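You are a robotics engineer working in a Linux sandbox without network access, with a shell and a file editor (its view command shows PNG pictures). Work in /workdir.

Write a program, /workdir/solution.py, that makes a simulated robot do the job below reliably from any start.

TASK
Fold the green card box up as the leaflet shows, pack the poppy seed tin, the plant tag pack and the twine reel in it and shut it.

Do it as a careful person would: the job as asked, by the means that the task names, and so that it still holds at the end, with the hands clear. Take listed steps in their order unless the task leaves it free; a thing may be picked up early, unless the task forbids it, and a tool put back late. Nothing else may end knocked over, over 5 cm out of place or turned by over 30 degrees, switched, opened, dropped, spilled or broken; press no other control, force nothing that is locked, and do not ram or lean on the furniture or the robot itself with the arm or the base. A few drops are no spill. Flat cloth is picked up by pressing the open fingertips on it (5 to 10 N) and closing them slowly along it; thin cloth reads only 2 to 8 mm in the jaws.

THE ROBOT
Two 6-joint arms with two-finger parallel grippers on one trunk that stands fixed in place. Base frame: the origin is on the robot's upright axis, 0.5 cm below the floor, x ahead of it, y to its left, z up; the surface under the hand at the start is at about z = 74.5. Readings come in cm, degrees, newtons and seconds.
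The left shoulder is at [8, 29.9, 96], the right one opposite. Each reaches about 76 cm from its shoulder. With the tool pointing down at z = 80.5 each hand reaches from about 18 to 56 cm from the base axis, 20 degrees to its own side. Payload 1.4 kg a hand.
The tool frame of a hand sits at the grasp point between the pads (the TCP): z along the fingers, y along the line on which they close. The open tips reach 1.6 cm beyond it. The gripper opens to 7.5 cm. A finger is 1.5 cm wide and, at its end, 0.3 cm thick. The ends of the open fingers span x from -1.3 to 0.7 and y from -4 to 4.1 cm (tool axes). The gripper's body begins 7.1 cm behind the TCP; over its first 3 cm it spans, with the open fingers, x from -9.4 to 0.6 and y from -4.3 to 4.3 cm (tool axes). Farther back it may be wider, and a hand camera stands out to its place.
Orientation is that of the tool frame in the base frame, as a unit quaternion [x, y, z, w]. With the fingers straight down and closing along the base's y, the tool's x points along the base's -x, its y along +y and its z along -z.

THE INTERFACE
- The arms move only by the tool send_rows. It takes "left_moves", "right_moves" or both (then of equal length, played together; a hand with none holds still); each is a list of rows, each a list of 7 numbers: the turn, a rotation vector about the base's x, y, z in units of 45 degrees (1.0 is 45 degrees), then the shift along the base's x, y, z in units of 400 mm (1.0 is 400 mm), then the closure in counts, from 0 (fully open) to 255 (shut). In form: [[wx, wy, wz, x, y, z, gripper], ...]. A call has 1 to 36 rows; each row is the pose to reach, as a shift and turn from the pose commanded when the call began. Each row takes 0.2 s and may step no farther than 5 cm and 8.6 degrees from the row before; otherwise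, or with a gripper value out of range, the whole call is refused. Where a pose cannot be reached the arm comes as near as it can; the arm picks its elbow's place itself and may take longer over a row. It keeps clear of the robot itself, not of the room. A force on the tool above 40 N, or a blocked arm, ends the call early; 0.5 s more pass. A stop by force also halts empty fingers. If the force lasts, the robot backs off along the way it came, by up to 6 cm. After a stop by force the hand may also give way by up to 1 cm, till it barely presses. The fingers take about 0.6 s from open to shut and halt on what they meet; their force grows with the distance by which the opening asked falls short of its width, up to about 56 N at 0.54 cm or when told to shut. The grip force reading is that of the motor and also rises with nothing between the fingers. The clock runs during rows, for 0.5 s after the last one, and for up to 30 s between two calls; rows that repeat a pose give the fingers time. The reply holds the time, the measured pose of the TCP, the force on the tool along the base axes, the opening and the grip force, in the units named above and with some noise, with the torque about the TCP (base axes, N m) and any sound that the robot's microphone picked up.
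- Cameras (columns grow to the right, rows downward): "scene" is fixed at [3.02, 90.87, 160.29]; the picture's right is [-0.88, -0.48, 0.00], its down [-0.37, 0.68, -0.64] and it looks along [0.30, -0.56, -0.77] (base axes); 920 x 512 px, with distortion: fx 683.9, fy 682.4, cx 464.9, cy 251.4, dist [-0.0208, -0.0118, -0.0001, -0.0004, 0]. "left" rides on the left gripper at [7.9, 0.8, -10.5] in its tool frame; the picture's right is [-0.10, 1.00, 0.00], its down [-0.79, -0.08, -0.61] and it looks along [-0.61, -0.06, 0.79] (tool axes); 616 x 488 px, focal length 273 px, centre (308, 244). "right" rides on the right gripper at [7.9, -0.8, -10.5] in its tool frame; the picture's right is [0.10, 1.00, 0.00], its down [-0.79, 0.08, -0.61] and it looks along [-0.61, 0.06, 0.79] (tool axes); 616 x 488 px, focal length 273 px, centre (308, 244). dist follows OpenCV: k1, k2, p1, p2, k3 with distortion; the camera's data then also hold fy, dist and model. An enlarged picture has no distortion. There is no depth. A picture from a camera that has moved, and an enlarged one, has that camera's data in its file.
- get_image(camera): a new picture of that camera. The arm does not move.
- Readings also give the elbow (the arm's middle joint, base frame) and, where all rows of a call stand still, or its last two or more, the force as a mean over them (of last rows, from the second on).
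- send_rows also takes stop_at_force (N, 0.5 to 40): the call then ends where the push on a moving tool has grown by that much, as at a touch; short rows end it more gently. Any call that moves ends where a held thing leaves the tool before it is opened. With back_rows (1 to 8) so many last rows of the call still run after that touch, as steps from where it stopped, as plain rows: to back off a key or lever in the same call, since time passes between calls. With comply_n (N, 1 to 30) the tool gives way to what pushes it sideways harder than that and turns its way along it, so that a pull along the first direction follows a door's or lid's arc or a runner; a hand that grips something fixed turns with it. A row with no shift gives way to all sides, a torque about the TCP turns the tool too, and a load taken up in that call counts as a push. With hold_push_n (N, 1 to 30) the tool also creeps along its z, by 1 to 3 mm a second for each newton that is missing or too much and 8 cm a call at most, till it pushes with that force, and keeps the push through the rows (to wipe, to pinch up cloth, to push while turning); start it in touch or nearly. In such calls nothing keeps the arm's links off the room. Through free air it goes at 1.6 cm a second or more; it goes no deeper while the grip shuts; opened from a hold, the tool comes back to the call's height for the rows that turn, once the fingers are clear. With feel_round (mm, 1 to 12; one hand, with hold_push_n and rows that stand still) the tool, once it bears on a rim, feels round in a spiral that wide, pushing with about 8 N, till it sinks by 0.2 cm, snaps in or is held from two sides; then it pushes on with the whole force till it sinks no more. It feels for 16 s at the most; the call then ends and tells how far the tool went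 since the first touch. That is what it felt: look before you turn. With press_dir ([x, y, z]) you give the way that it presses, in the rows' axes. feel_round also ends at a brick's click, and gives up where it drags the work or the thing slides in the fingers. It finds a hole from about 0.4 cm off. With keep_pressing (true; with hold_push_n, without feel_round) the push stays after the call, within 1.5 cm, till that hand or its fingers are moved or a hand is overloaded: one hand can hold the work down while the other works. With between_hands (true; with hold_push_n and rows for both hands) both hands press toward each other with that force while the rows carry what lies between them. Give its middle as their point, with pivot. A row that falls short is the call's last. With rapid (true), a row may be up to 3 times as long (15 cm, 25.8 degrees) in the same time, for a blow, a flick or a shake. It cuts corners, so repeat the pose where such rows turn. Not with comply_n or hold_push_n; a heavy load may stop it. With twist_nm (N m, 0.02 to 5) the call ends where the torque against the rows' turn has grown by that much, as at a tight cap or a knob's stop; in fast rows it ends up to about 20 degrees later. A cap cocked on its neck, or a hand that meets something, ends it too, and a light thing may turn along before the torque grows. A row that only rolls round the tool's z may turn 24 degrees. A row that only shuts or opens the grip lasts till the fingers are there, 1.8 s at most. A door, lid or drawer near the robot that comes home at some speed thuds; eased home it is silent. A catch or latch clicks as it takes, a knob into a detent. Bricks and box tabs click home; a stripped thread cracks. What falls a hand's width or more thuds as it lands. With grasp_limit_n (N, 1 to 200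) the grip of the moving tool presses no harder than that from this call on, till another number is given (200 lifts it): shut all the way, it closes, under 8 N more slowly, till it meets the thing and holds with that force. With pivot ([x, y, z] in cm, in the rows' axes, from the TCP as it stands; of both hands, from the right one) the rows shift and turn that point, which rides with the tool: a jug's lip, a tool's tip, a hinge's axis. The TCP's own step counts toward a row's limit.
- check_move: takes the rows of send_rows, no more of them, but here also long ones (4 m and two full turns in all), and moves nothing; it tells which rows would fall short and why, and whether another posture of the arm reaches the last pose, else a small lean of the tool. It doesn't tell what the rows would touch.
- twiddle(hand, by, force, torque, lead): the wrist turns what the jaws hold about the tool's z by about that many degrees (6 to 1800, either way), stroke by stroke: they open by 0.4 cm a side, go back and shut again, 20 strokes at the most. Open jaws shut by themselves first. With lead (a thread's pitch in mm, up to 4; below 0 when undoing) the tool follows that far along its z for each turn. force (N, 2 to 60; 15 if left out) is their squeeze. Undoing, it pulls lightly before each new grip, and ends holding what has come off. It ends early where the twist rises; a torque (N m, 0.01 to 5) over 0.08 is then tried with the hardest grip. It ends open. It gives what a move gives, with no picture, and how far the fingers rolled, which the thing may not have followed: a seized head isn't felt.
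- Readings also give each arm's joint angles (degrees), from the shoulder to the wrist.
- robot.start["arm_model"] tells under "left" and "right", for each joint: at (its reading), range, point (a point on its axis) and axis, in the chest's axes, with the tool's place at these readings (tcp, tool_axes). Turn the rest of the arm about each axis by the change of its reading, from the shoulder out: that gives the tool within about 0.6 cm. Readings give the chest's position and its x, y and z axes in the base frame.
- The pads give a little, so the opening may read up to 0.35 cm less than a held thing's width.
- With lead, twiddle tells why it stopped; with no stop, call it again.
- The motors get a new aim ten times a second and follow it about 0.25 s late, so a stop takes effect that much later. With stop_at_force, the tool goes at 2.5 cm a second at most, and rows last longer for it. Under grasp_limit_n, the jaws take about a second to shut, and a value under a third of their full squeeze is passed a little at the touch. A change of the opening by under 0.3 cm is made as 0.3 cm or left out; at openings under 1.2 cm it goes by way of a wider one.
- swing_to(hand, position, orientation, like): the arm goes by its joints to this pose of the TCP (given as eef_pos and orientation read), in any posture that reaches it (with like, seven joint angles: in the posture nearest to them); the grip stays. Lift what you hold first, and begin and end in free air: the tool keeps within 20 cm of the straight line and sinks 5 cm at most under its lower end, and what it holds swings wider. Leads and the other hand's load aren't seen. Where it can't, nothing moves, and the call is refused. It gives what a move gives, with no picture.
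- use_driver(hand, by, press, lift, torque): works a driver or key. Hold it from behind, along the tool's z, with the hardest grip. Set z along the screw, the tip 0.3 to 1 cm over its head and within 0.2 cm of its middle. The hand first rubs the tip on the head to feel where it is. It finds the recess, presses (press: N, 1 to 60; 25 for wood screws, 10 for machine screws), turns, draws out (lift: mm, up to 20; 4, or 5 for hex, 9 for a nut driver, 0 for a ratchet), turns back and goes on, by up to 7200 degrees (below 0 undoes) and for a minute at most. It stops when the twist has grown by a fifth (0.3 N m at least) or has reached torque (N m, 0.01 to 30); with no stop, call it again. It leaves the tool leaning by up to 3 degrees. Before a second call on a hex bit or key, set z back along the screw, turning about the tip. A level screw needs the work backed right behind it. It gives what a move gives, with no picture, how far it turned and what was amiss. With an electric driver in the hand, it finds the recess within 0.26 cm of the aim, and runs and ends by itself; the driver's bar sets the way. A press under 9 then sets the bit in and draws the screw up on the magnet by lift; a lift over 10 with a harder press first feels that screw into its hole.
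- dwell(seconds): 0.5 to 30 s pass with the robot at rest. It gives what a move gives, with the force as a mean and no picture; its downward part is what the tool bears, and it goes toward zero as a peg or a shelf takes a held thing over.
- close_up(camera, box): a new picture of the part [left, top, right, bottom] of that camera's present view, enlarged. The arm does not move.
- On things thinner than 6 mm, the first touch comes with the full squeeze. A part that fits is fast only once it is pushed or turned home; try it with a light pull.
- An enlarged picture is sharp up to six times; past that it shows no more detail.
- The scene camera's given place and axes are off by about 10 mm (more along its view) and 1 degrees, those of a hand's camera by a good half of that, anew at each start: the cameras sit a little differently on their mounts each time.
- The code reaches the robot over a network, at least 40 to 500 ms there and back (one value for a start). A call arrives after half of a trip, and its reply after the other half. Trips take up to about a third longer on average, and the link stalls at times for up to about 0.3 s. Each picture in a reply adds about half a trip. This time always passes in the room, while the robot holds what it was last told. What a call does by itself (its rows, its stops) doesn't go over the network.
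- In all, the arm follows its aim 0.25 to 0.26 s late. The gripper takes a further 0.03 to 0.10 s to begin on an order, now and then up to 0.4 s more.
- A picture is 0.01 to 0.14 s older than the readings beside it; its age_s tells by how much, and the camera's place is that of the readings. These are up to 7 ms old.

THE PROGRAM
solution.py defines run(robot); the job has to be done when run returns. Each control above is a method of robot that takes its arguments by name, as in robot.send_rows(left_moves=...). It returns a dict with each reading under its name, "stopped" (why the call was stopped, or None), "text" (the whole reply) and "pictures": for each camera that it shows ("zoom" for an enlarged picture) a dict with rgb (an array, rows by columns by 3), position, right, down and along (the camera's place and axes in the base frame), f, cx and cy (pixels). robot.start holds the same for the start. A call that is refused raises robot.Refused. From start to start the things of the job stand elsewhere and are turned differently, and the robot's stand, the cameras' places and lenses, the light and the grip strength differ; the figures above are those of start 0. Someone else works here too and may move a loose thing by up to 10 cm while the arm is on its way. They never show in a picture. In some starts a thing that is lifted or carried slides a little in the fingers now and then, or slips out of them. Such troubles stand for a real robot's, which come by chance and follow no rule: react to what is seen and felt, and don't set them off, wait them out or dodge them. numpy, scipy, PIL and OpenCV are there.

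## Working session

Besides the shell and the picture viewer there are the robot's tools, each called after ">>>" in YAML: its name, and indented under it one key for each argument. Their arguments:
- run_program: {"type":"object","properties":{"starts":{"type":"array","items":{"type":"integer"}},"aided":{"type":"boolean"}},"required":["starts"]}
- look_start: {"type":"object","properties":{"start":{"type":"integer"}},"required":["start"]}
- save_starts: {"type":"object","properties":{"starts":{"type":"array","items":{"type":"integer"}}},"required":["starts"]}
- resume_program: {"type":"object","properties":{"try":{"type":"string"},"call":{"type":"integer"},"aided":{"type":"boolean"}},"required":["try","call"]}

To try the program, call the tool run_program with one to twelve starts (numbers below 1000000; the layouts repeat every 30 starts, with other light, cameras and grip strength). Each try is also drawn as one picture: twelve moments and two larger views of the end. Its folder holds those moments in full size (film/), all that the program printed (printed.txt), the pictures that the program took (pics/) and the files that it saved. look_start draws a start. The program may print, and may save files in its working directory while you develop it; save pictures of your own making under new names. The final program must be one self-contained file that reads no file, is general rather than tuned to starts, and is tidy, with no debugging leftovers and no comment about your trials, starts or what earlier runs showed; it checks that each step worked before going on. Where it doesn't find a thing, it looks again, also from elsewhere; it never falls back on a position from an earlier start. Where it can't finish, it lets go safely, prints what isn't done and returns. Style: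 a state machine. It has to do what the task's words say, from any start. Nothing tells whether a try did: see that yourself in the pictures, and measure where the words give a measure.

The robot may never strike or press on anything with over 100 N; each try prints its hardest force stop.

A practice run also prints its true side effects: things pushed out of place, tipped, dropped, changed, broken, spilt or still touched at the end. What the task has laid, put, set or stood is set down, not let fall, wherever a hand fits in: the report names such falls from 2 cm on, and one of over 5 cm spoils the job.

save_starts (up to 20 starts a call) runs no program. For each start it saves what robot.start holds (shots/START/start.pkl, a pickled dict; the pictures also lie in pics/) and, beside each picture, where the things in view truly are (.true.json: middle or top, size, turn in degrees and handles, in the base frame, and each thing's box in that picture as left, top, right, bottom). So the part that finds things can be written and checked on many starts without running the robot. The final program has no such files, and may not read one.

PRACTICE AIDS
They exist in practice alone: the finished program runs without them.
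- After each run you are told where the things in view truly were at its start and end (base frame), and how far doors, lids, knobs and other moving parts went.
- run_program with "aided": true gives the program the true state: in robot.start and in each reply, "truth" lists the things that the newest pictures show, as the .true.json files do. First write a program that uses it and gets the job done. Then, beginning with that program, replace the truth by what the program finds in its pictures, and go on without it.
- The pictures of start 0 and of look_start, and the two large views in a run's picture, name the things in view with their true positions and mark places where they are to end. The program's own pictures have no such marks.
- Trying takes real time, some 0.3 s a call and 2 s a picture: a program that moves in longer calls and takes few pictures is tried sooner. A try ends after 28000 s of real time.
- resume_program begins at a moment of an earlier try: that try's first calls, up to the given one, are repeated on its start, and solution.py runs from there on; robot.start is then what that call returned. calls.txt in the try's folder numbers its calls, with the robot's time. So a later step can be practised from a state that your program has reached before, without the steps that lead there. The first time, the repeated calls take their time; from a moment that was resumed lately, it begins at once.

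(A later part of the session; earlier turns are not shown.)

```bash
cd /workdir && cat dev/ops.py
```

```text
def sided(name, s):
    return name + ("+" if s > 0 else "-")


def touch(box, panel, spot, T, gap=0.0, finger=0):
    """Tip place at which a finger (+1, -1, or 0 for both shut) bears on the outer face of a panel at spot."""
    R, p = box.frame(panel)
    pts = np.vstack([FINGER * [1, f, 1] for f in ((finger,) if finger else (1, -1))]) @ T.T @ R
    over = inside(PANELS[panel][3], pts[:, :2] + spot)
    depth = pts[over, 2].max() if over.any() else 0.0
    return p + R @ [*spot, -HALF - depth] - T[:, 1] * finger * gap / 2


class Moves:
    def T(s, arm, yaw, lean=0.0, toward=0.0, extra=0.0):
        """A hand posture in the box's frame, mirrored for the right arm and leaning extra toward its shoulder."""
        home = azimuth([6 - s.box.p[0], 30 * arm.side - s.box.p[1]])
        return rot(heading(home + 90), extra) @ s.box.R @ tool(yaw * arm.side, lean, toward * arm.side)

    def within_reach(s, arm, make):
        """The waypoints make(extra) for the least extra lean that brings them all within reach."""
        for extra in range(0, 36, 4):
            ways = make(extra)
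            if min(arm.margin(w["p"], w["R"]) for w in ways) > 6:
                return ways
        raise Unreachable(f"the {arm.name} hand cannot reach the box")

    def above(s, p, height):
        return np.array([p[0], p[1], max(p[2], s.box.p[2] + height)])

    def travel(s, arm, way, height=9.0):
        """Waypoints that rise clear of the box, swing over and come down to way."""
        p, R = arm.target()
        return [dict(p=s.over(arm, p, R, height), force=np.zeros(3)),
                dict(p=s.over(arm, way["p"], way["R"], height), R=way["R"], gap=way.get("gap", 0), swing=True), way]

    def over(s, arm, p, R, height):
        """The place above p, drawn in toward the shoulder as far as reach asks."""
        inward = heading(azimuth([6 - p[0], 30 * arm.side - p[1]]))
        places = [s.above(p, height) + inward * d for d in np.arange(0, 8, 0.5)]
        return next((q for q in places if arm.margin(q, R) > 4), places[0])

    def stand_by(s, arm):
        p = s.box.at(-4, arm.side * 19, 14)
        way, = s.within_reach(arm, lambda e: [dict(p=p, R=s.T(arm, 170, 15, 90, e), gap=arm.gap)])
        arm.move(*s.travel(arm, way, 11))

    def hold(s, arm, u=0.0, v=-1.0, posture=(180, 30, 90), force=24.0, brace=(0, 0), gap=0.0):
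        """Press the base on to the table with shut fingertips."""
        p = s.box.at(u, arm.side * v, HALF + 0.15 + gap / 2 * math.sin(math.radians(posture[1])))
        way, = s.within_reach(arm, lambda e: [dict(p=p, R=s.T(arm, *posture, e), gap=gap)])
        arm.move(*s.travel(arm, dict(way, p=p + 1.2 * Z)), dict(way, n=2), dict(force=-force * Z, n=2), dict(force=s.box.R @ [*brace, -force]))

    def let_go(s, arm):
        arm.move(dict(force=np.zeros(3), n=2), dict(p=arm.target()[0] + 2 * Z, n=2))

    def prise(s, arm, panel, crease, spot, inward, posture, gap, push, lift, angle):
        """Lift a flat panel by pressing a fingertip against its cut edge and carrying that edge up."""
        spot, inward = np.array(spot), np.array(inward, float)

        def make(extra):
            T, ahead = s.T(arm, *posture, extra), s.box.R @ [*inward, 0]
            ends = np.vstack([(FINGER[FINGER[:, 2] == 0] + [0, gap / 2, 0]) * [1, f, 1] for f in (1, -1)]) @ T.T
            ends = ends[ends[:, 2] < ends[:, 2].min() + 0.3]
            lead = ahead * (ends @ ahead).max() + Z * ends[:, 2].min()

            def way(th, along, z, force, n):
                box = s.box.but({crease: th})
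                R, p = box.frame(panel)
                return dict(p=p + R @ [*(spot + inward * along), z] - lead, R=T, gap=gap, force=R @ force, n=n, box=box, axes=R)
            ways = [way(0, -0.55, 1.5, [0, 0, 0], 1), way(0, -0.55, -HALF, [0, 0, 0], 3), way(0, -0.55, -HALF, [0, 0, -4], 2),
                    way(0, 0.3, -HALF, [*inward * push, -3], 5), way(0, 0.3, -HALF, [*inward * push, 0], 4)]
            return ways + [way(th, 0.3, -HALF, [*inward * push, lift * min(1, th / 12)], 2) for th in np.arange(4, angle + 1, 4.0)]
        ways = s.within_reach(arm, make)
        arm.move(*s.travel(arm, ways[0]))
        arm.move(*ways[1:3])
        arm.move(ways[3])
        arm.move(ways[4])
        s.note("bite", arm)
        s.follow(arm, ways[5:] + ways[-1:] * 2, 5, 3, None, (0, 0, 1))
        s.note("prise", arm)
        s.bot.wait(1.0)
        arm.move(dict(p=ways[-1]["p"] - s.box.R @ [*inward * 2.0, 0], force=np.zeros(3), n=3))

    def sweep(s, arm, panel, spot, states, posture, force, gap=0.0):
        """Waypoints at which a fingertip bears on spot while the box goes through these states (crease angles)."""
        states = [st if isinstance(st, dict) else {panel: st} for st in states]

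        def make(extra):
            ways = []
            for state in states:
                box, th = s.box.but(state), state.get(panel)
                T, axes = s.T(arm, *(posture(th) if callable(posture) else posture), extra), box.frame(panel)[0]
                p = touch(box, panel, spot(th) if callable(spot) else spot, T, gap, -np.sign(gap * T[:, 1] @ axes[:, 2]))
                ways.append(dict(p=s.above(p, 0.35), R=T, gap=gap, force=axes[:, 2] * force, box=box, axes=axes))
            return ways
        return s.within_reach(arm, make)

    def follow(s, arm, ways, most=5.0, chunk=3, tag=None, free=(1, 1, 1)):
        """Go through waypoints in short stages, adding up to most newtons where the card holds the fingers back."""
        more = np.zeros(3)
        for i in range(0, len(ways), chunk):
            part = ways[i:i + chunk]
            axes = part[-1]["axes"]
            for _ in range(4):
                arm.move(*[dict(w, force=w["force"] + w["axes"] @ more) for w in part])
                if tag: s.note(tag + str(more.round(1)), arm)
                more += 0.7 * arm.shortfall(axes, free)
                more *= min(1.0, most / (np.linalg.norm(more) + 1e-9))
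                if (arm.target()[0] - arm.tip()[0]) @ axes[:, 2] < 0.6 or np.linalg.norm(more) > most - 0.01:
                    break
                part = [dict(part[-1], n=1)]

    def fold_side(s, arm):
        panel, sd = sided("side", arm.side), arm.side
        for i in range(3):
            s.prise(arm, panel, panel, (0, 14.39 * sd), (0, -sd), (180, 12, 90), 4.0, 11, 4.5, 40)
            s.look(arm, panel)
            if s.box.angles[panel] > 8 or DRY: break
        first = s.sweep(arm, panel, (0, 13.2 * sd), np.linspace(20, 65, 8), (180, 40, 90), 3)
        ways = s.sweep(arm, panel, (0, 12.7 * sd), np.linspace(20, 142, 19), (180, 40, 90), 3.5)
        start = dict(p=s.box.at(0, 15.6 * sd, 0.6), R=ways[0]["R"], gap=0)
        under = [dict(p=s.box.at(0, 15.4 * sd, 0), force=-Z, n=2), dict(p=s.box.at(0, 13.9 * sd, 0), force=-s.box.R[:, 1] * sd * 3, n=3)]
        arm.move(*s.travel(arm, start, 4), *under)
        s.follow(arm, first, 5, 2)
        s.note("first", arm)
        arm.move(dict(ways[0], n=4, force=np.zeros(3)))
        s.follow(arm, ways[1:] + ways[-1:] * 6)
        s.bot.wait(4.0)
        arm.move(*[dict(w, force=np.zeros(3)) for w in ways[:4:-2]])
        s.expect({panel: 82})
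        s.look(arm, panel)

    def fold_ear(s, arm, front):
        panel, sd = sided("fear" if front else "bear", arm.side), arm.side
        spot = lambda th: (-11.0 if front else 10.5, sd * np.interp(th, [0, 70], [10.5, 11.5]))
        posture = lambda th: (np.interp(th, [0, 45], [180, 222]), np.interp(th, [30, 75, 105], [12, 20, 10]), np.interp(th, [0, 70], [90, 155]))
        ways = s.sweep(arm, panel, spot, np.linspace(-15, 115, 14), posture, 0.7, 3.0)
        arm.move(*s.travel(arm, dict(ways[0], force=np.zeros(3), box=s.box)))
        s.follow(arm, ways[1:] + ways[-1:] * 2, 1, 3)
        s.bot.wait(2.0)
        arm.move(*[dict(w, force=np.zeros(3)) for w in ways[:6:-1]])
        s.expect({panel: 68})
        s.look(arm, panel)

    def carried(s, panel, spot, T, boxes, **more):
        """Waypoints of a hand that has pinched a panel at spot, as the box goes through these states."""
        grip = s.box.frame(panel)[0].T @ T
        return [dict(p=box.on(panel, *spot), R=box.frame(panel)[0] @ grip, box=box, axes=box.frame(panel)[0], **more) for box in boxes]

    def tilt_front(s, arm):
        sd = arm.side
        panel, spot = sided("side", sd), (-4.2, 11.2 * sd)
        T = rot(s.box.R[:, 0], sd * (s.box.angles[panel] - 90)) @ s.T(arm, 180, 18, 0)
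        ways = s.carried(panel, spot, T, [s.box.but({"front": th}, "front") for th in np.arange(0, 56, 5.0)], force=-4 * Z)
        arm.move(*s.travel(arm, dict(ways[0], gap=2.5, force=np.zeros(3))), dict(gap=0, n=3), rest=2)
        s.note("pinch", arm)
        arm.move(*ways)
        s.note("tilt", arm)
        s.bot.picture("scene")
        s.bot.wait(3.0)
        arm.move(*ways[::-1], dict(force=np.zeros(3)), dict(gap=2.5, n=3))
        s.expect({"front": 22})
        s.look(arm, "front")

    def roll_front(s, arm):
        sd = arm.side
        spot = (-15.3, 5.3 * sd)

        def make(extra):
            T, ways = s.T(arm, 90, 33, 90, extra), []
            finger = np.sign(T[:, 1] @ s.box.R[:, 0])
            for turn in np.arange(20, 271, 10.0):
                bend = max(np.interp(turn, [20, 50], [0, 10]), turn - 90)
                top = min(0.85 * bend, 90)
                box = s.box.but({"front": turn - bend, "top": top, "inner": bend - top})
                pad = touch(box, "inner", spot, T, 0, finger)
                reach = (s.box.R.T @ (pad - s.box.p))[0] + 6.81
                gap = 0.0 if turn < 90 else float(np.clip(reach + np.interp(turn, [180, 220], [1.0, 0]), 0, 7.5))
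                normal = box.frame("inner")[0][:, 2]
                force = normal * np.interp(turn, [90, 120], [2, 4])
                if turn > 180:
                    force = -np.interp(turn, [190, 230, 270], [4.5, 5, 6]) * Z + s.box.R[:, 0] * 2
                ways.append(dict(p=s.above(pad - T[:, 1] * finger * gap / 2, 0.3), R=T, gap=gap, force=force, box=box, n=1 + (turn > 180), axes=box.frame('inner')[0]))
            return ways
        ways = s.within_reach(arm, make)
        start = dict(ways[0], p=ways[0]["p"] - s.box.R[:, 0] * 1.0, force=np.zeros(3), box=s.box)
        arm.move(*s.travel(arm, start, 6), grasp_limit_n=14)
        s.follow(arm, ways[:8], 4, 3)
        other = s.other(arm)
        other.move(dict(p=other.target()[0] + s.box.R[:, 1] * sd * 1.1, gap=4.5, n=6), rest=3, grasp_limit_n=5)
        s.note("clamp", other)
        s.follow(arm, ways[8:17], 4, 3)
        other.move(dict(p=other.target()[0] + s.box.R[:, 1] * -sd * 0.5, gap=6.4, n=3), rest=1, grasp_limit_n=200)
        arm.move(*ways[17:23], rest=1)
        s.note("roll", arm)
        arm.move(dict(force=-9 * Z, n=2), rest=1)
        s.note("low", arm)
        arm.move(dict(p=s.box.at(-6.3, spot[1], 0.6), force=-3 * Z, gap=0, n=6), rest=5, grasp_limit_n=200)
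        s.note("squeeze", arm)
        arm.move(dict(gap=0), rest=3, grasp_limit_n=9)
        s.note("ease", arm)
        arm.move(dict(gap=3.0, force=np.zeros(3), n=4), grasp_limit_n=200)
        s.expect({"front": 90, "top": 90, "inner": 90, "side+": 89, "side-": 89, "fear+": 90, "fear-": 90})
        s.look(arm, "inner")

    def lock_front(s, arm):
        T = s.T(arm, 90, 38, 160)
        p = s.box.at(-5.85, 3.0 * arm.side, 4.9) - T @ [-0.4, -0.75 * np.sign(T[:, 1] @ s.box.R[:, 0]), -2.6]
        arm.move(*s.travel(arm, dict(p=p + 1.5 * Z, R=T, gap=0), 7), dict(p=p, n=2))
        for f in (8, 16, 24):
            arm.move(dict(force=s.box.R @ [-0.2 * f, 0, -f], n=2), rest=1)
            s.note("press", arm)
        s.bot.wait(3.0)
        s.let_go(arm)
        s.look(arm, "inner")
```

```bash
cd /workdir && cat dev/flat.py dev/tips.py dev/cal.py dev/aid.py dev/job.py dev/clear.py
```

```text
def flat_samples(step=0.4):
    P = []; N = []
    for n, (_, _, _, poly) in PANELS.items():
        poly = np.array(poly)
        for a, b in zip(poly, np.roll(poly, -1, 0)):
            L = np.linalg.norm(b - a)
            if L < 0.7: continue
            t = (b - a) / L; k = max(1, int(L / step))
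            for s in (np.arange(k) + .5) / k:
                P.append(a + (b - a) * s); N.append([t[1], -t[0]])
    P = np.array(P); N = np.array(N); ok = np.ones(len(P), bool)
    for n, (_, _, _, poly) in PANELS.items():
        ok &= ~inside(poly, P + 0.6 * N) & ~inside(poly, P + 0.1 * N)
    return P[ok], N[ok]
FP, FN = flat_samples()
def proj(pic, Rc, pc, P):
    d = (P - pc) @ Rc
    return d[:, :2] / np.maximum(d[:, 2:], 1e-3) * pic['f'] + [pic['cx'] - .5, pic['cy'] - .5], d
def fit_flat(pic, Rc, pc, draw=None):
    """camera pose in the box frame"""
    im = pic['rgb'].astype('f4'); g = (im[..., 1] - im[..., 0]) / (im[..., 1] + im[..., 0] + 20)
    red = im[..., 0]; H, W = red.shape; lum = im.max(2)
    for rng in (40, 30, 20, 12, 8, 5, 3, 3, 3):
        N3 = np.c_[FN, 0 * FN[:, 0]]
        vis = ((pc[:2] - FP) * FN).sum(1) > 0
        P = np.c_[FP, np.where(vis, -HALF, HALF)]
        x, d = proj(pic, Rc, pc, P)
        T3 = np.c_[-FN[:, 1], FN[:, 0], 0 * FN[:, 0]]
        t = proj(pic, Rc, pc, P + .01 * T3)[0] - x; t /= np.linalg.norm(t, axis=1)[:, None] + 1e-9
        n = np.c_[t[:, 1], -t[:, 0]]; n *= np.sign(((proj(pic, Rc, pc, P + .01 * N3)[0] - x) * n).sum(1))[:, None]
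        s = np.arange(-rng - 4, rng + 4.01, .5)
        xy = x[:, None] + n[:, None] * s[None, :, None]
        smp = lambda a: cv2.remap(a, xy[..., 0].astype('f4'), xy[..., 1].astype('f4'), cv2.INTER_LINEAR, borderMode=cv2.BORDER_REPLICATE)
        r = smp(red); gg = smp(g)
        gr = ndimage.gaussian_filter1d(r, 1.2, axis=1, order=1)
        sc = gr * (np.roll(gg, 8, 1) > .1) * (np.roll(gg, -6, 1) < .04); sc[:, :8] = 0; sc[:, -8:] = 0
        k = np.argmax(sc * (1 - .5 * np.abs(s) / (rng + 4)), 1); i = np.arange(len(k)); k = np.clip(k, 1, len(s) - 2)
        a, b, c = gr[i, k - 1], gr[i, k], gr[i, k + 1]
        e = s[k] + .5 * np.clip((a - c) / (2 * (a - 2 * b + c) - 1e-9), -1, 1)
        ok = (sc[i, k] > 4) & (d[:, 2] > 3) & (x[:, 0] > 3) & (x[:, 0] < W - 4) & (x[:, 1] > 3) & (x[:, 1] < H - 4)
        if ok.sum() < 20: return None
        d, n, e, x = d[ok], n[ok], e[ok], x[ok]
        G = np.c_[n, -(n * d[:, :2]).sum(1) / d[:, 2]] * pic['f'] / d[:, 2:]
        J = np.c_[np.cross(G, d), -G]
        dx = np.zeros(6)
        for it in range(6):
            res = e - J @ dx; w = 1 / (1 + (res / (rng / 5 if it else rng)) ** 2) ** 2
            A = (J.T * w) @ J + np.diag([100] * 3 + [.3] * 3); dx = np.linalg.solve(A, (J.T * w) @ e)
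        pc = pc + Rc @ dx[3:]; Rc = Rc @ rotv(dx[:3])
    res = e - J @ dx; good = np.abs(res) < 1
    if draw:
        o = pic['rgb'][..., ::-1].copy()
        for p, gd in zip(x, good): cv2.circle(o, tuple(np.round(p).astype(int)), 1, (0, 0, 255) if gd else (255, 0, 0), -1)
        cv2.imwrite(draw, o)
    return Rc, pc, good.sum(), np.sqrt(np.mean(res[good] ** 2)), np.linalg.inv(A) * .3 ** 2
def truth_box(truth):
    T = {t['name']: t for t in truth}
    ref = {'left side': (0, 9.66), 'right side': (0, -9.66), 'front wall': (-6.66, 0), 'back wall': (6.66, 0)}
    A = [(0, 0)]; B = [T['green card box']['centre']]
    for k, v in ref.items():
        if 'green card box ' + k in T: A.append(v); B.append(T['green card box ' + k]['pivot'])
    A = np.array(A, float); B = np.array(B); a = A - A.mean(0); b = B[:, :2] - B[:, :2].mean(0)
    yaw = math.atan2((a[:, 0] * b[:, 1] - a[:, 1] * b[:, 0]).sum(), (a * b).sum()) if len(A) > 2 else math.radians(T['green card box']['yaw'] + 90)
    R = Rz(yaw)
    z = (B[:, 2].mean() + np.mean(T['green card box']['foot_top_z'])) / 2
    return R, np.r_[B[:, :2].mean(0) - R[:2, :2] @ A.mean(0), z]
def find_tips(pics):
    """Pixel places of the two open fingertips, from pictures of one hand camera."""
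    im = np.max([cv2.GaussianBlur(p['rgb'].max(2).astype('f4'), (0, 0), .6) for p in pics], 0)
    out = []
    for x0 in (232, 380):
        w = im[180:260, x0 - 25:x0 + 25]
        w = cv2.resize(w, None, fx=8, fy=8, interpolation=cv2.INTER_CUBIC)
        lo = np.percentile(w[480:], 15); hi = np.percentile(w[:200], 50)
        lab, n = ndimage.label(w < (lo + hi) / 2)
        k = np.bincount(lab[-8:].ravel(), minlength=2)[1:].argmax() + 1
        ys, xs = np.nonzero(lab == k); top = ys.min()
        out.append([x0 - 25 + (xs[ys < top + 20].mean() + .5) / 8, 180 + (np.sort(ys)[10] + .5) / 8, hi - lo])
    return np.array(out)
def calibrate(s):
    """Joint offsets and camera mounts of both arms, and the pose of the flat blank."""
    views = {}
    for arm in (s.bot.left, s.bot.right):
        views[arm] = []
        for (u, v, z), posture in (((4, 8, 9), (180, 40, 90)), ((-3, 2, 8), (130, 15, 150)), ((4, -2, 9), (215, 12, 215)), ((0, 12, 8), (180, 0, 90))):
            way, = s.within_reach(arm, lambda e: [dict(p=s.box.at(u, v * arm.side, z), R=s.T(arm, *posture, e), gap=7.5)])
            arm.move(*s.travel(arm, way, 8), rest=1)
            pic = s.bot.picture(arm.name)
            Rc, pc = arm.camera()
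            fit = fit_flat(pic, s.box.R.T @ Rc, s.box.R.T @ (pc - s.box.p))
            if fit:
                views[arm].append((arm.q(), fit[0], fit[1], pic))
        s.stand_by(arm)
    tips = {arm: find_tips([v[3] for v in views[arm]])[:, :2] for arm in views}

    def misfit(x):
        Rb, pb, out = rot(Z, x[24]), x[25:28], []
        for arm, y in zip(views, (x[:12], x[12:24])):
            out += [y[:6] / 1.2, y[6:9] / 0.5, y[9:] / 0.6]
            for q, R, p, _ in views[arm]:
                Rc, pc = arm.camera(q, y[:6], y[6:])
                out += [np.degrees(logr(Rb @ R @ Rc.T)) / 0.3, (pb + Rb @ (p + R[:, 2] * 14) - pc - Rc[:, 2] * 14) / 0.15]
            d = (TIP_MARKS - CAM_P[arm.name] - y[9:]) @ (rotv(np.radians(y[6:9])) @ CAM_R[arm.name])
            out.append((d[:, :2] / d[:, 2:] * 272.7 + [308, 244] - tips[arm]).ravel() / 0.5)
        return np.concatenate(out)
    fit = least_squares(misfit, np.r_[np.zeros(24), azimuth(s.box.R[:, 0]), s.box.p])
    for arm, y in zip(views, (fit.x[:12], fit.x[12:24])):
        arm.off, arm.mount = y[:6], y[6:]
    print('cal chi2', round(2 * fit.cost), len(fit.fun), 'box err', (fit.x[25:28] - s.box.p).round(2), round(fit.x[24] - azimuth(s.box.R[:, 0]), 2), fit.x[:24].round(1))
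    return Box(rot(Z, fit.x[24]), fit.x[25:28])


NAMES = {'left side': 'side+', 'right side': 'side-', 'left front ear': 'fear+', 'right front ear': 'fear-', 'left back ear': 'bear+', 'right back ear': 'bear-', 'front wall': 'front', 'wall top': 'top', 'inner wall': 'inner', 'back wall': 'back', 'lid': 'lid', 'left lid wing': 'wing+', 'right lid wing': 'wing-', 'tuck flap': 'tuck', 'tuck': 'tuck'}
LOG = []; SEEN = {}
class DevBot(Bot):
    n = 0; truth = []; tag = ''
    def call(s, name, **args):
        r = Bot.call(s, name, **args); s.n += 1
        if r.get('truth'): s.truth = r['truth']
        LOG.append((s.n, name, s.tag, {k: v for k, v in r.items() if k != 'pictures'}, {c: {a: b for a, b in p.items() if a != 'rgb'} for c, p in (r.get('pictures') or {}).items()},
                    {a.name: dict(q=a.q(), aim=a.aim, off=a.off, mount=a.mount, gap=a.gap) for a in (s.left, s.right)}))
        extra = [l for l in r.get('text', '').split('\n') if l and not l.startswith(('time_s', 'left', 'right', 'chest'))]
        if extra and name in ('send_rows', 'dwell'): print('TEXT', s.n, str(extra).replace('; the commanded pose is now the measured one', '').replace('the held thing left the tool', 'left'))
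        return r
    def angles(s):
        return {NAMES.get(t['name'][15:], t['name']): t['now'] for t in s.truth if 'now' in t}
class Dev(Moves):
    shift = None; want = {}
    def true_box(s):
        if not any(t['name'] == 'green card box' for t in s.bot.truth): return None
        return truth_box(s.bot.truth)
    def note(s, tag, arm, pic=0):
        p = s.box.R.T @ (arm.tip()[0] - s.box.p); e = s.box.R.T @ (arm.tip()[0] - arm.target()[0]); r = s.bot.last
        b = [t for t in s.bot.truth if t['name'] == 'green card box']
        now = {k: round(v) for k, v in s.bot.angles().items()}
        if b: now['box'] = (*b[0]['centre'][:2], b[0]['yaw'], b[0]['tilt'])
        ch = ['%s %s' % kv for kv in now.items() if SEEN.get(kv[0], 0) != kv[1]]; SEEN.update(now)
        print(s.bot.n, tag, arm.name[0], p.round(1), 'e', e.round(1), 'F', np.round(r[arm.name + '_ft_force']).astype(int), 'g', r[arm.name + '_opening'], *ch)
        if pic: s.bot.picture(arm.name)
    def expect(s, angles):
        s.box.angles.update(angles); s.want = angles
    def look(s, arm, panel):
        s.note('look', arm); s.update(); want, s.want = s.want, {}
        if any(abs(s.box.angles[k] - v) > min(22, .6 * v + 1) for k, v in want.items()): raise Stopped(str(want))
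    def update(s):
        t = s.true_box()
        if t and not DRY:
            if s.shift is None: s.shift = np.eye(3), np.zeros(3)
            s.box = Box(s.shift[0] @ t[0], np.r_[(t[1] + s.shift[1])[:2], s.box.p[2]], s.box.angles)
            s.box.angles.update({k: v for k, v in s.bot.angles().items() if k in PANELS})
    def save(s, name):
        st = dict(name=name, n=s.bot.n, box=(s.box.R, s.box.p, s.box.angles), shift=s.shift, extra={k: v for k, v in vars(s).items() if k not in ('bot', 'box', 'shift')},
                  arms={a.name: {k: v for k, v in vars(a).items() if k != 'bot'} for a in (s.bot.left, s.bot.right)}, truth=s.bot.truth, last={k: v for k, v in s.bot.last.items() if k != 'pictures'})
        SAVES[name] = pickle.dumps(st); s.bot.tag = name; print('==', name, s.bot.n, 't', s.bot.last.get('time_s'))
    def load(s, st):
        s.box = Box(*st['box']); s.shift = st['shift']; s.bot.n = st['n']; s.bot.truth = st['truth']; vars(s).update(st['extra'])
        for a in (s.bot.left, s.bot.right): vars(a).update(st['arms'][a.name])
SAVES = {}; DRY = False
def run(robot):
    np.set_printoptions(suppress=True, linewidth=200)
    s = Job(); first = 0
    if RESUME:
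        st = pickle.loads(bytes.fromhex(RESUME)); robot.start = {**st['last'], **robot.start}
        s.bot = DevBot(robot); s.load(st); first = STEPS.index(st['name'])
    else:
        s.bot = DevBot(robot); s.bot.truth = robot.start['truth']; s.box = Box(*s.true_box())
    try:
        for name in STEPS[first:]:
            s.save(name)
            if name == UNTIL: break
            getattr(s, name)()
    except (Unreachable, Stopped) as e:
        if DRY: raise
        print('FAIL', s.bot.tag, repr(e))
    finally:
        if not DRY: pickle.dump(LOG, open('log.pkl', 'wb')); pickle.dump(SAVES, open('saves.pkl', 'wb'))
STEPS = ['place', 'cal', 'right_side', 'left_side', 'left_fear', 'right_fear', 'front_up', 'front_roll', 'front_lock', 'end']
class Job(Dev):
    def drag(s, arm, goal, u=0.0, lean=10):
        s.hold(arm, u, 0, (180, lean, 90), 4)
        p = arm.target()[0]; d = np.r_[goal - s.box.p[:2], 0]
        s.box = Box(s.box.R, s.box.p + d, s.box.angles)
        arm.move(dict(p=p + d, force=-4 * Z + 3 * d / np.linalg.norm(d)), step=1.0, rest=1); s.note('drag', arm)
        s.let_go(arm); s.look(arm, None)
    def place(s):
        if not DRY: GOAL[1] = min(s.box.p[1], max(t['centre'][1] for t in s.bot.truth if t['name'] in ('plant tag pack', 'poppy seed tin', 'twine reel')) + 23)
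        s.stand_by(s.bot.left); s.stand_by(s.bot.right)
        for i in range(2):
            if np.linalg.norm(s.box.p[:2] - GOAL) > 1: s.drag(s.bot.left, GOAL)
    def cal(s):
        if DRY: s.stand_by(s.bot.left); return
        t = s.true_box(); s.box = calibrate(s); s.shift = s.box.R @ t[0].T, s.box.p - t[1]
    def swap(s, holder, *args):
        worker = s.other(holder)
        s.stand_by(holder); s.let_go(worker); s.stand_by(worker); s.hold(holder, *args)
    def other(s, arm): return s.bot.left if arm is s.bot.right else s.bot.right
    def left_side(s):
        s.swap(s.bot.right, 1.5, 2.5, (170, 32, 96), 24, (0, 5)); s.fold_side(s.bot.left)
    def right_side(s):
        s.hold(s.bot.left, 1.5, 3, (160, 26, 97), 24, (0, -5)); s.fold_side(s.bot.right)
    def left_fear(s):
        s.fold_ear(s.bot.left, True)
    def right_fear(s):
        s.swap(s.bot.left, 2.0, 4.0, (168, 24, 82), 27, (-7, 0)); s.fold_ear(s.bot.right, True)
    def front_up(s):
        s.stand_by(s.bot.right); s.let_go(s.bot.left); s.tilt_front(s.bot.left)
    def front_roll(s):
        s.hold(s.bot.left, 4.5, 8.3, (173, 7, 263), 22, (-3, 0), 7.5); s.roll_front(s.bot.right)
    def front_lock(s):
        s.lock_front(s.bot.right); s.let_go(s.bot.left); s.stand_by(s.bot.right)
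GOAL = np.array([40.5, 18.0])
# Balls (x, y, z, radius) that fill the gripper's body, its camera and the wrist, from the fingertips
HAND = np.array([(x, y, -8.4, 1.3) for x in np.linspace(-8.3, -0.5, 5) for y in np.linspace(-3.2, 3.2, 4)]
                + [(8.6, 0, -11.4, 2.2), (5.3, 0, -12.3, 1.0), (2.3, 0, -12.7, 1.3), (-4.2, 0, -12.9, 3.2), (-4.2, 0, -16.8, 3.7)]) - [*TIP, 0]
# The same for the upper arm, the forearm and the wrist's link, each from its far joint
LINKS = [np.array(balls, float) for balls in (
    [(-14, 0, 0, 3.5), (-7, 0, -1, 4.2), (0, 0, 0, 5.5)],
    [(-20, 0, 3.6, 5), (-13, 0, 4, 6), (-7, 0, 1.5, 5), (0, 0, 1, 5.5)],
    [(0.5, 0, 5.5, 4), (-4, 0, 0, 4.5), (0.3, 0, -4, 3.8)])]


def balls(arm, q, gap):
    """Balls that fill the fingers, and balls that fill the rest of the arm."""
    p, T = arm.tip(q)
    _, _, joints, axes = fk(arm.name, q, True)
    fingers = np.vstack([(FINGER[::3] + [0, gap / 2, 0]) * [1, f, 1] for f in (1, -1)]) @ T.T + p
    rest = [np.c_[HAND[:, :3] @ T.T + p, HAND[:, 3]]]
    for link, a, b in zip(LINKS, joints[1:], joints[2:]):
        x = (b - a) / np.linalg.norm(b - a)
        rest.append(np.c_[link[:, :3] @ [x, axes[1], np.cross(x, axes[1])] + b, link[:, 3]])
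    return np.c_[fingers, np.zeros(len(fingers))], np.vstack(rest)


def off_block(B, low, high):
    return (np.linalg.norm(np.maximum(0, np.maximum(low - B[:, :3], B[:, :3] - high)), axis=1) - B[:, 3]).min()


def off_box(B, box, but=()):
    gaps = []
    for name in PANELS.keys() - set(but):
        R, p = box.frame(name)
        outline = np.array(PANELS[name][3])
        gaps.append(off_block(np.c_[(B[:, :3] - p) @ R, B[:, 3]], [*outline.min(0), -HALF], [*outline.max(0), HALF]))
    return min(gaps)


def off_balls(A, B):
    return (np.linalg.norm(A[:, None, :3] - B[:, :3], axis=2) - A[:, 3:] - B[:, 3]).min()
```

```bash
cd /workdir && cat dev/dry.py; cat /tmp/g.py; cat last.py; ls runs | tail -8; ls runs/050_start21 runs/050_start21/film
```

```text
"""dry.py x y heading [from step]: reach and clearances with a perfect robot"""
import sys,pickle,json,io,contextlib,numpy as np
from scipy.spatial import cKDTree
exec(open('solution.py').read())
DRY=True; RESUME=''; UNTIL='end'
S=pickle.load(open('shots/18/start.pkl','rb'))
gx,gy,gh=map(float,sys.argv[1:4]); GOAL=np.array([gx,gy]); ZT=74.5
def ball(c,r,n=40):
    k=np.arange(n)+.5; z=1-2*k/n; a=k*2.4; return np.array(c)+r*np.c_[np.sqrt(1-z*z)*np.cos(a),np.sqrt(1-z*z)*np.sin(a),z]
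def caps(a,b,r,n=30):
    a,b=np.array(a,float),np.array(b,float); return np.vstack([ball(a+(b-a)*t,r,n) for t in np.linspace(0,1,2+int(np.linalg.norm(b-a)/2))])
BODY=np.vstack([np.array([(x,y,z) for x in np.linspace(-9.4,.6,9) for y in np.linspace(-4.3,4.3,8) for z in (-7.1,-8.6,-10.1)]),caps((-4.4,0,-12),(-4.4,0,-18),3.2)])-TIP
CAM=np.vstack([ball((8.6,0,-11.4),2.2),caps((-1.4,0,-13),(8,0,-12),.7,8)])-TIP
SPH=np.load('dev/spheres.npy')[:15]; SPTS=[np.vstack([ball(x[1:4],x[4],70) for x in SPH if x[0]==k]) for k in range(4)]
SPTS=[P[np.min([np.linalg.norm(P-x[1:4],axis=1)-x[4] for x in SPH if x[0]==k],0)>-.01] for k,P in enumerate(SPTS)]
def links(h,q):
    p,T,P,A=fk(h,q,True); out=[SPTS[3]@T.T+p]
    for k,(a,b) in enumerate(((1,2),(2,3),(3,4))):
        x=P[b]-P[a]; x/=np.linalg.norm(x); out.append(SPTS[k]@np.array([x,A[1],np.cross(x,A[1])])+P[b])
    return np.vstack(out)
def hand(a,q,gap):
    p,T=a.tip(q); _,_,P,_=fk(a.name,q,True); F=FINGER[::3]
    return dict(finger=np.vstack([(F+[0,gap/2,0])*[1,f,1] for f in (1,-1)])@T.T+p,body=BODY@T.T+p,cam=CAM@T.T+p,arm=links(a.name,q))
GRID={}
for n,(_,_,_,poly) in PANELS.items():
    poly=np.array(poly); g=np.array([(u,v) for u in np.arange(poly[:,0].min()+.01,poly[:,0].max(),.5) for v in np.arange(poly[:,1].min()+.01,poly[:,1].max(),.5)])
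    e=np.vstack([a+(b-a)*np.linspace(0,1,2+int(np.linalg.norm(b-a)/.4))[:,None] for a,b in zip(poly,np.roll(poly,-1,0))])
    g=np.vstack([g[inside(poly,g)],e]); GRID[n]=np.c_[g,0*g[:,0]]
RES={}; JOB=[None]
def put(k,v):
    d=RES.setdefault(JOB[0].bot.tag,{}); d[k]=min(d.get(k,99),v)
def ghost(a,q,gap,force):
    p,T,P,A=fk(a.name,q,True); return hand(a,q+np.degrees((A*np.cross(p+T@TIP-P,force)).sum(1)/100/STIFF),gap)
def planned(bot,a,row,w):
    s=JOB[0]; o=bot.left if a is bot.right else bot.right; box=w.get('box',s.box)
    H={a:hand(a,row[0],row[1]),o:hand(o,o.aim,o.gap)}
    for k1,P1 in H[bot.left].items():
        t=cKDTree(P1)
        for k2,P2 in H[bot.right].items():
            d=t.query(P2,distance_upper_bound=4)[0].min()
            if d<3: put('L'+k1+'/R'+k2,d)
    G=ghost(a,*row); t=cKDTree(np.vstack(list(G.values())))
    for k,O in (('ghost/real',H[o]),('ghost/ghost',ghost(o,o.aim,o.gap,o.force))):
        d=t.query(np.vstack(list(O.values())),distance_upper_bound=4)[0].min()
        if d<3: put(k,d)
    H[a]['g']=t.data
    put('ik'+a.name[0],a.margin(*a.tip(row[0])))
    for n,g in GRID.items():
        R,p=box.frame(n); t=cKDTree(g@R.T+p)
        for h in H:
            for k,P in H[h].items():
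                if k=='g': continue
                d=t.query(P,distance_upper_bound=3)[0].min()
                if d<(.55 if k=='finger' else 1.5) and not (k=='finger' and n=='base'): put(h.name[0]+'.'+k+'/'+n,d)
    for k,P in H[a].items():
        if k not in ('finger','g') and P[:,2].min()-ZT<4: put(a.name[0]+'.'+k+'/table',P[:,2].min()-ZT)
        d=np.maximum(P[:,0]-14,np.maximum(P[:,2]-91,80-P[:,2])).min()
        if d<3: put(a.name[0]+'.'+k+'/plate',d)
        Q=P[(P[:,1]<box.p[1]-18.5)&(P[:,1]>box.p[1]-29)]
        if len(Q) and k!='g' and Q[:,2].min()<ZT+4.5: put(a.name[0]+'.'+k+'/goods',Q[:,2].min()-ZT-2.4)
        Q=P[(P[:,1]>box.p[1]+14)&(P[:,2]<ZT+25)]
        if len(Q): put('-far',-(Q[:,0]-.5*(Q[:,2]-ZT)-box.p[0]).max())
Bot.planned=planned
import os
REC={}
if os.environ.get('REC'):
    def planned(bot,a,row,w):
        s=JOB[0]; box=w.get('box',s.box); d=REC.setdefault(bot.tag,dict(left=[],right=[],box=[],pose=None)); d['pose']=(s.box.R,s.box.p)
        if 'box' not in w: return
        d[a.name].append(np.vstack(list(hand(a,row[0],row[1]).values())+list(ghost(a,*row).values())))
        d['box'].append(np.vstack([g@box.frame(n)[0].T+box.frame(n)[1] for n,g in GRID.items() if n!='base' and abs(box.frame(n)[0][2,2]-1)+abs(box.frame(n)[1][2]-box.p[2])>.02]+[np.zeros((1,3))]))
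    Bot.planned=planned; Moves.hold=lambda s,*a,**k: None; Moves.let_go=lambda s,*a,**k: None
class Fake:
    def __init__(s): s.start=dict(S,truth=[]); s.st=dict(S,text=''); s.cmd={h:(np.array(S[h+'_eef_pos']),Rot.from_quat(S[h+'_orientation']).as_matrix()) for h in SIDE}; s.t=0
    def send_rows(s,**k):
        for h in SIDE:
            rows=k.get(h+'_moves')
            if not rows: continue
            assert len(rows)<=36
            p0,R0=s.cmd[h]; p,R=p0,R0
            for r in rows:
                p1=p0+40*np.array(r[3:6]); R1=rotv(np.array(r[:3])*np.pi/4)@R0
                assert np.linalg.norm(p1-p)<5 and np.degrees(np.linalg.norm(logr(R1@R.T)))<8.6
                p,R=p1,R1
            s.cmd[h]=(p,R); q,m=ik(h,p,R); s.st[h+'_joint angles']=np.insert(q,2,0); s.st[h+'_opening']=7.5*(1-r[6]/255)
            n=len(rows)
        s.t+=n*.2+.8; return dict(s.st)
    def dwell(s,seconds): s.t+=seconds; return dict(s.st)
    def get_image(s,camera): return dict(pictures={camera:S['pictures'][camera]})
    def close_up(s,camera,box): return dict(pictures={'zoom':S['pictures'][camera]})
def tb(s): JOB[0]=s; return rot(Z,gh),np.array([gx+2,gy+2,ZT+.15])
Dev.true_box=tb
f=Fake()
try:
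    with contextlib.redirect_stdout(io.StringIO()): run(f)
except Unreachable as e: print('FAIL',JOB[0].bot.tag,e)
show=False
for k,d in RES.items():
    show=show or len(sys.argv)<5 or k==sys.argv[4]
    if show: print(k,' '.join('%s %.1f'%kv for kv in d.items()))
print('time',round(f.t))

if os.environ.get('REC'):
    thin=lambda L: np.unique(np.round(np.vstack(L)*2)/2,axis=0) if L else np.zeros((1,3))
    pickle.dump({k:dict(pose=d['pose'],**{n:thin(d[n]) for n in ('left','right','box')}) for k,d in REC.items()},open('/tmp/rec_%s.pkl'%os.environ['REC'],'wb'))
import sys
exec(open('solution.py').read()); exec(open('dev/clear.py').read())
class F: start=pickle.load(open('shots/18/start.pkl','rb'))
bot=Bot(F); ZT=74.5
UP={"front": 90, "top": 90, "inner": 90, "side+": 90, "side-": 90, "fear+": 90, "fear-": 90}
def slack(arm,p,R,gap,box,panel,other):
    m=arm.margin(p,R)
    if m<3: return dict(ik=(m-6)/5-1)
    fi,re_=balls(arm,arm.solve(p,R),gap); B=np.vstack([fi,re_]); y=box0.p[1]
    d=dict(ik=(m-6)/5,fin=2*off_box(fi,box,[panel])-.3,body=off_box(re_,box)-.7,table=(B[:,2]-B[:,3]).min()-ZT-.7,plate=off_block(B,[-20,-50,80],[14,50,91])-1,goods=off_block(B,[0,y-29,0],[70,y-18.5,ZT+2.6])-.7)
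    if other is not None: d['arm']=off_balls(B,other)-2.5
    return d
def search(arm,box,panel,states,other=None,show=2):
    _,pt,ax,poly=PANELS[panel]; poly=np.array(poly); ax=np.array([*ax,0.]); out=np.cross(Z,ax); pt=np.array([*pt,0.]); R0,p0=box.but(states[0]).frame(panel)
    al=(poly-pt[:2])@ax[:2]; L=((poly-pt[:2])@out[:2]).max(); res=[]
    for psi in range(-90,91,15):
      for flip in (1,-1):
        z=-(out*math.cos(math.radians(psi))+ax*math.sin(math.radians(psi))); G=np.array([np.cross(flip*Z,z),flip*Z,z]).T
        for a in np.linspace(al.min(),al.max(),7)[1:-1]:
          for o in (1.3,2.6):
            spot=pt+ax*a+out*o
            if not inside(poly,np.array([(spot-z*d+G[:,0]*e)[:2] for d in (0,1.6) for e in (-.5,.5)])).all(): continue
            worst={}
            for k in [0,len(states)-1,*range(1,len(states)-1)]:
                b=box.but(states[k]); R,p=b.frame(panel)
                for key,v in slack(arm,p+R@spot,R@G,4.5 if k==0 else .3,b,panel,other).items(): worst[key]=min(worst.get(key,9),v)
                if min(worst.values())<-1: break
            res.append((min(worst.values()),psi,flip,spot[:2].round(1),min(worst,key=worst.get),round(worst['ik']*5+6)))
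    res.sort(key=lambda r:-min(r[0],1)-r[5]*.003)
    return ' | '.join('%.1f psi %d flip %d %s %s ik %d'%r for r in res[:show])
def path(a,b,n): return [{k:a[k]+(b[k]-a[k])*t for k in a} for t in np.linspace(0,1,n)]
if __name__=='__main__':
  for bx,by in eval(sys.argv[1]):
    box0=Box(np.eye(3),np.array([bx,by,ZT+.15])).but(UP); L=bot.left; print(bx,by)
    T=tool(-90,33,-100); hold=np.vstack(balls(bot.right,bot.right.solve(box0.at(-6.3,-5.3,2),T),1))
    for e in ('bear+','bear-'): print(' ',e,search(L,box0,e,path({e:0},{e:130},5),hold,1))
    b=box0.but({'bear+':80,'bear-':80})
    print('  wing+',search(L,b,'wing+',path({'back':27,'wing+':20},{'back':90,'wing+':20},3)+path({'back':90,'wing+':60},{'back':90,'wing+':135},3),hold,1))
    print('  wing+b',search(L,b,'wing+',path({'back':27,'wing+':20},{'back':90,'wing+':20},3)+path({'back':75,'wing+':60},{'back':50,'wing+':135},3),hold,1))
    for A in (L,bot.right):
        print('  wing-',A.name,search(A,b,'wing-',path({'back':50,'wing-':20},{'back':50,'wing-':135},5),None,1))
    print('  wing-70',search(L,b,'wing-',path({'back':50,'lid':25,'wing-':20},{'back':50,'lid':25,'wing-':135},5),hold,1))
    for lid in (0,25,45): print('  tuck',lid,search(L,b.but({'wing+':75,'wing-':75}),'tuck',path({'back':50,'lid':lid,'tuck':20},{'back':45,'lid':lid/2,'tuck':115},5),None,1))
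import sys,glob
from mont import *
d=sys.argv[1] if '/' in sys.argv[1] else sorted(glob.glob('runs/'+sys.argv[1]+'*'))[-1]
f=sorted(glob.glob(d+'/pics/*.png'))
sel=eval('f['+sys.argv[2]+']') if ':' in sys.argv[2] else [f[int(i)] for i in sys.argv[2].split(',')]
montage(sel,int(sys.argv[3]) if len(sys.argv)>3 else 3,'m.png',float(sys.argv[4]) if len(sys.argv)>4 else 1,[x.split('/')[-1][:-4] for x in sel])
043_start21
044_start21
045_start21
046_start21
047_start21
048_start21
049_start21
050_start21
runs/050_start21:
calls.txt
film
film.png
log.pkl
printed.txt
saves.pkl
solution.py

runs/050_start21/film:
00_209s.png
01_209s.png
02_221s.png
03_221s.png
04_233s.png
05_233s.png
06_248s.png
07_248s.png
08_263s.png
09_263s.png
10_263s.png
11_263s.png
```

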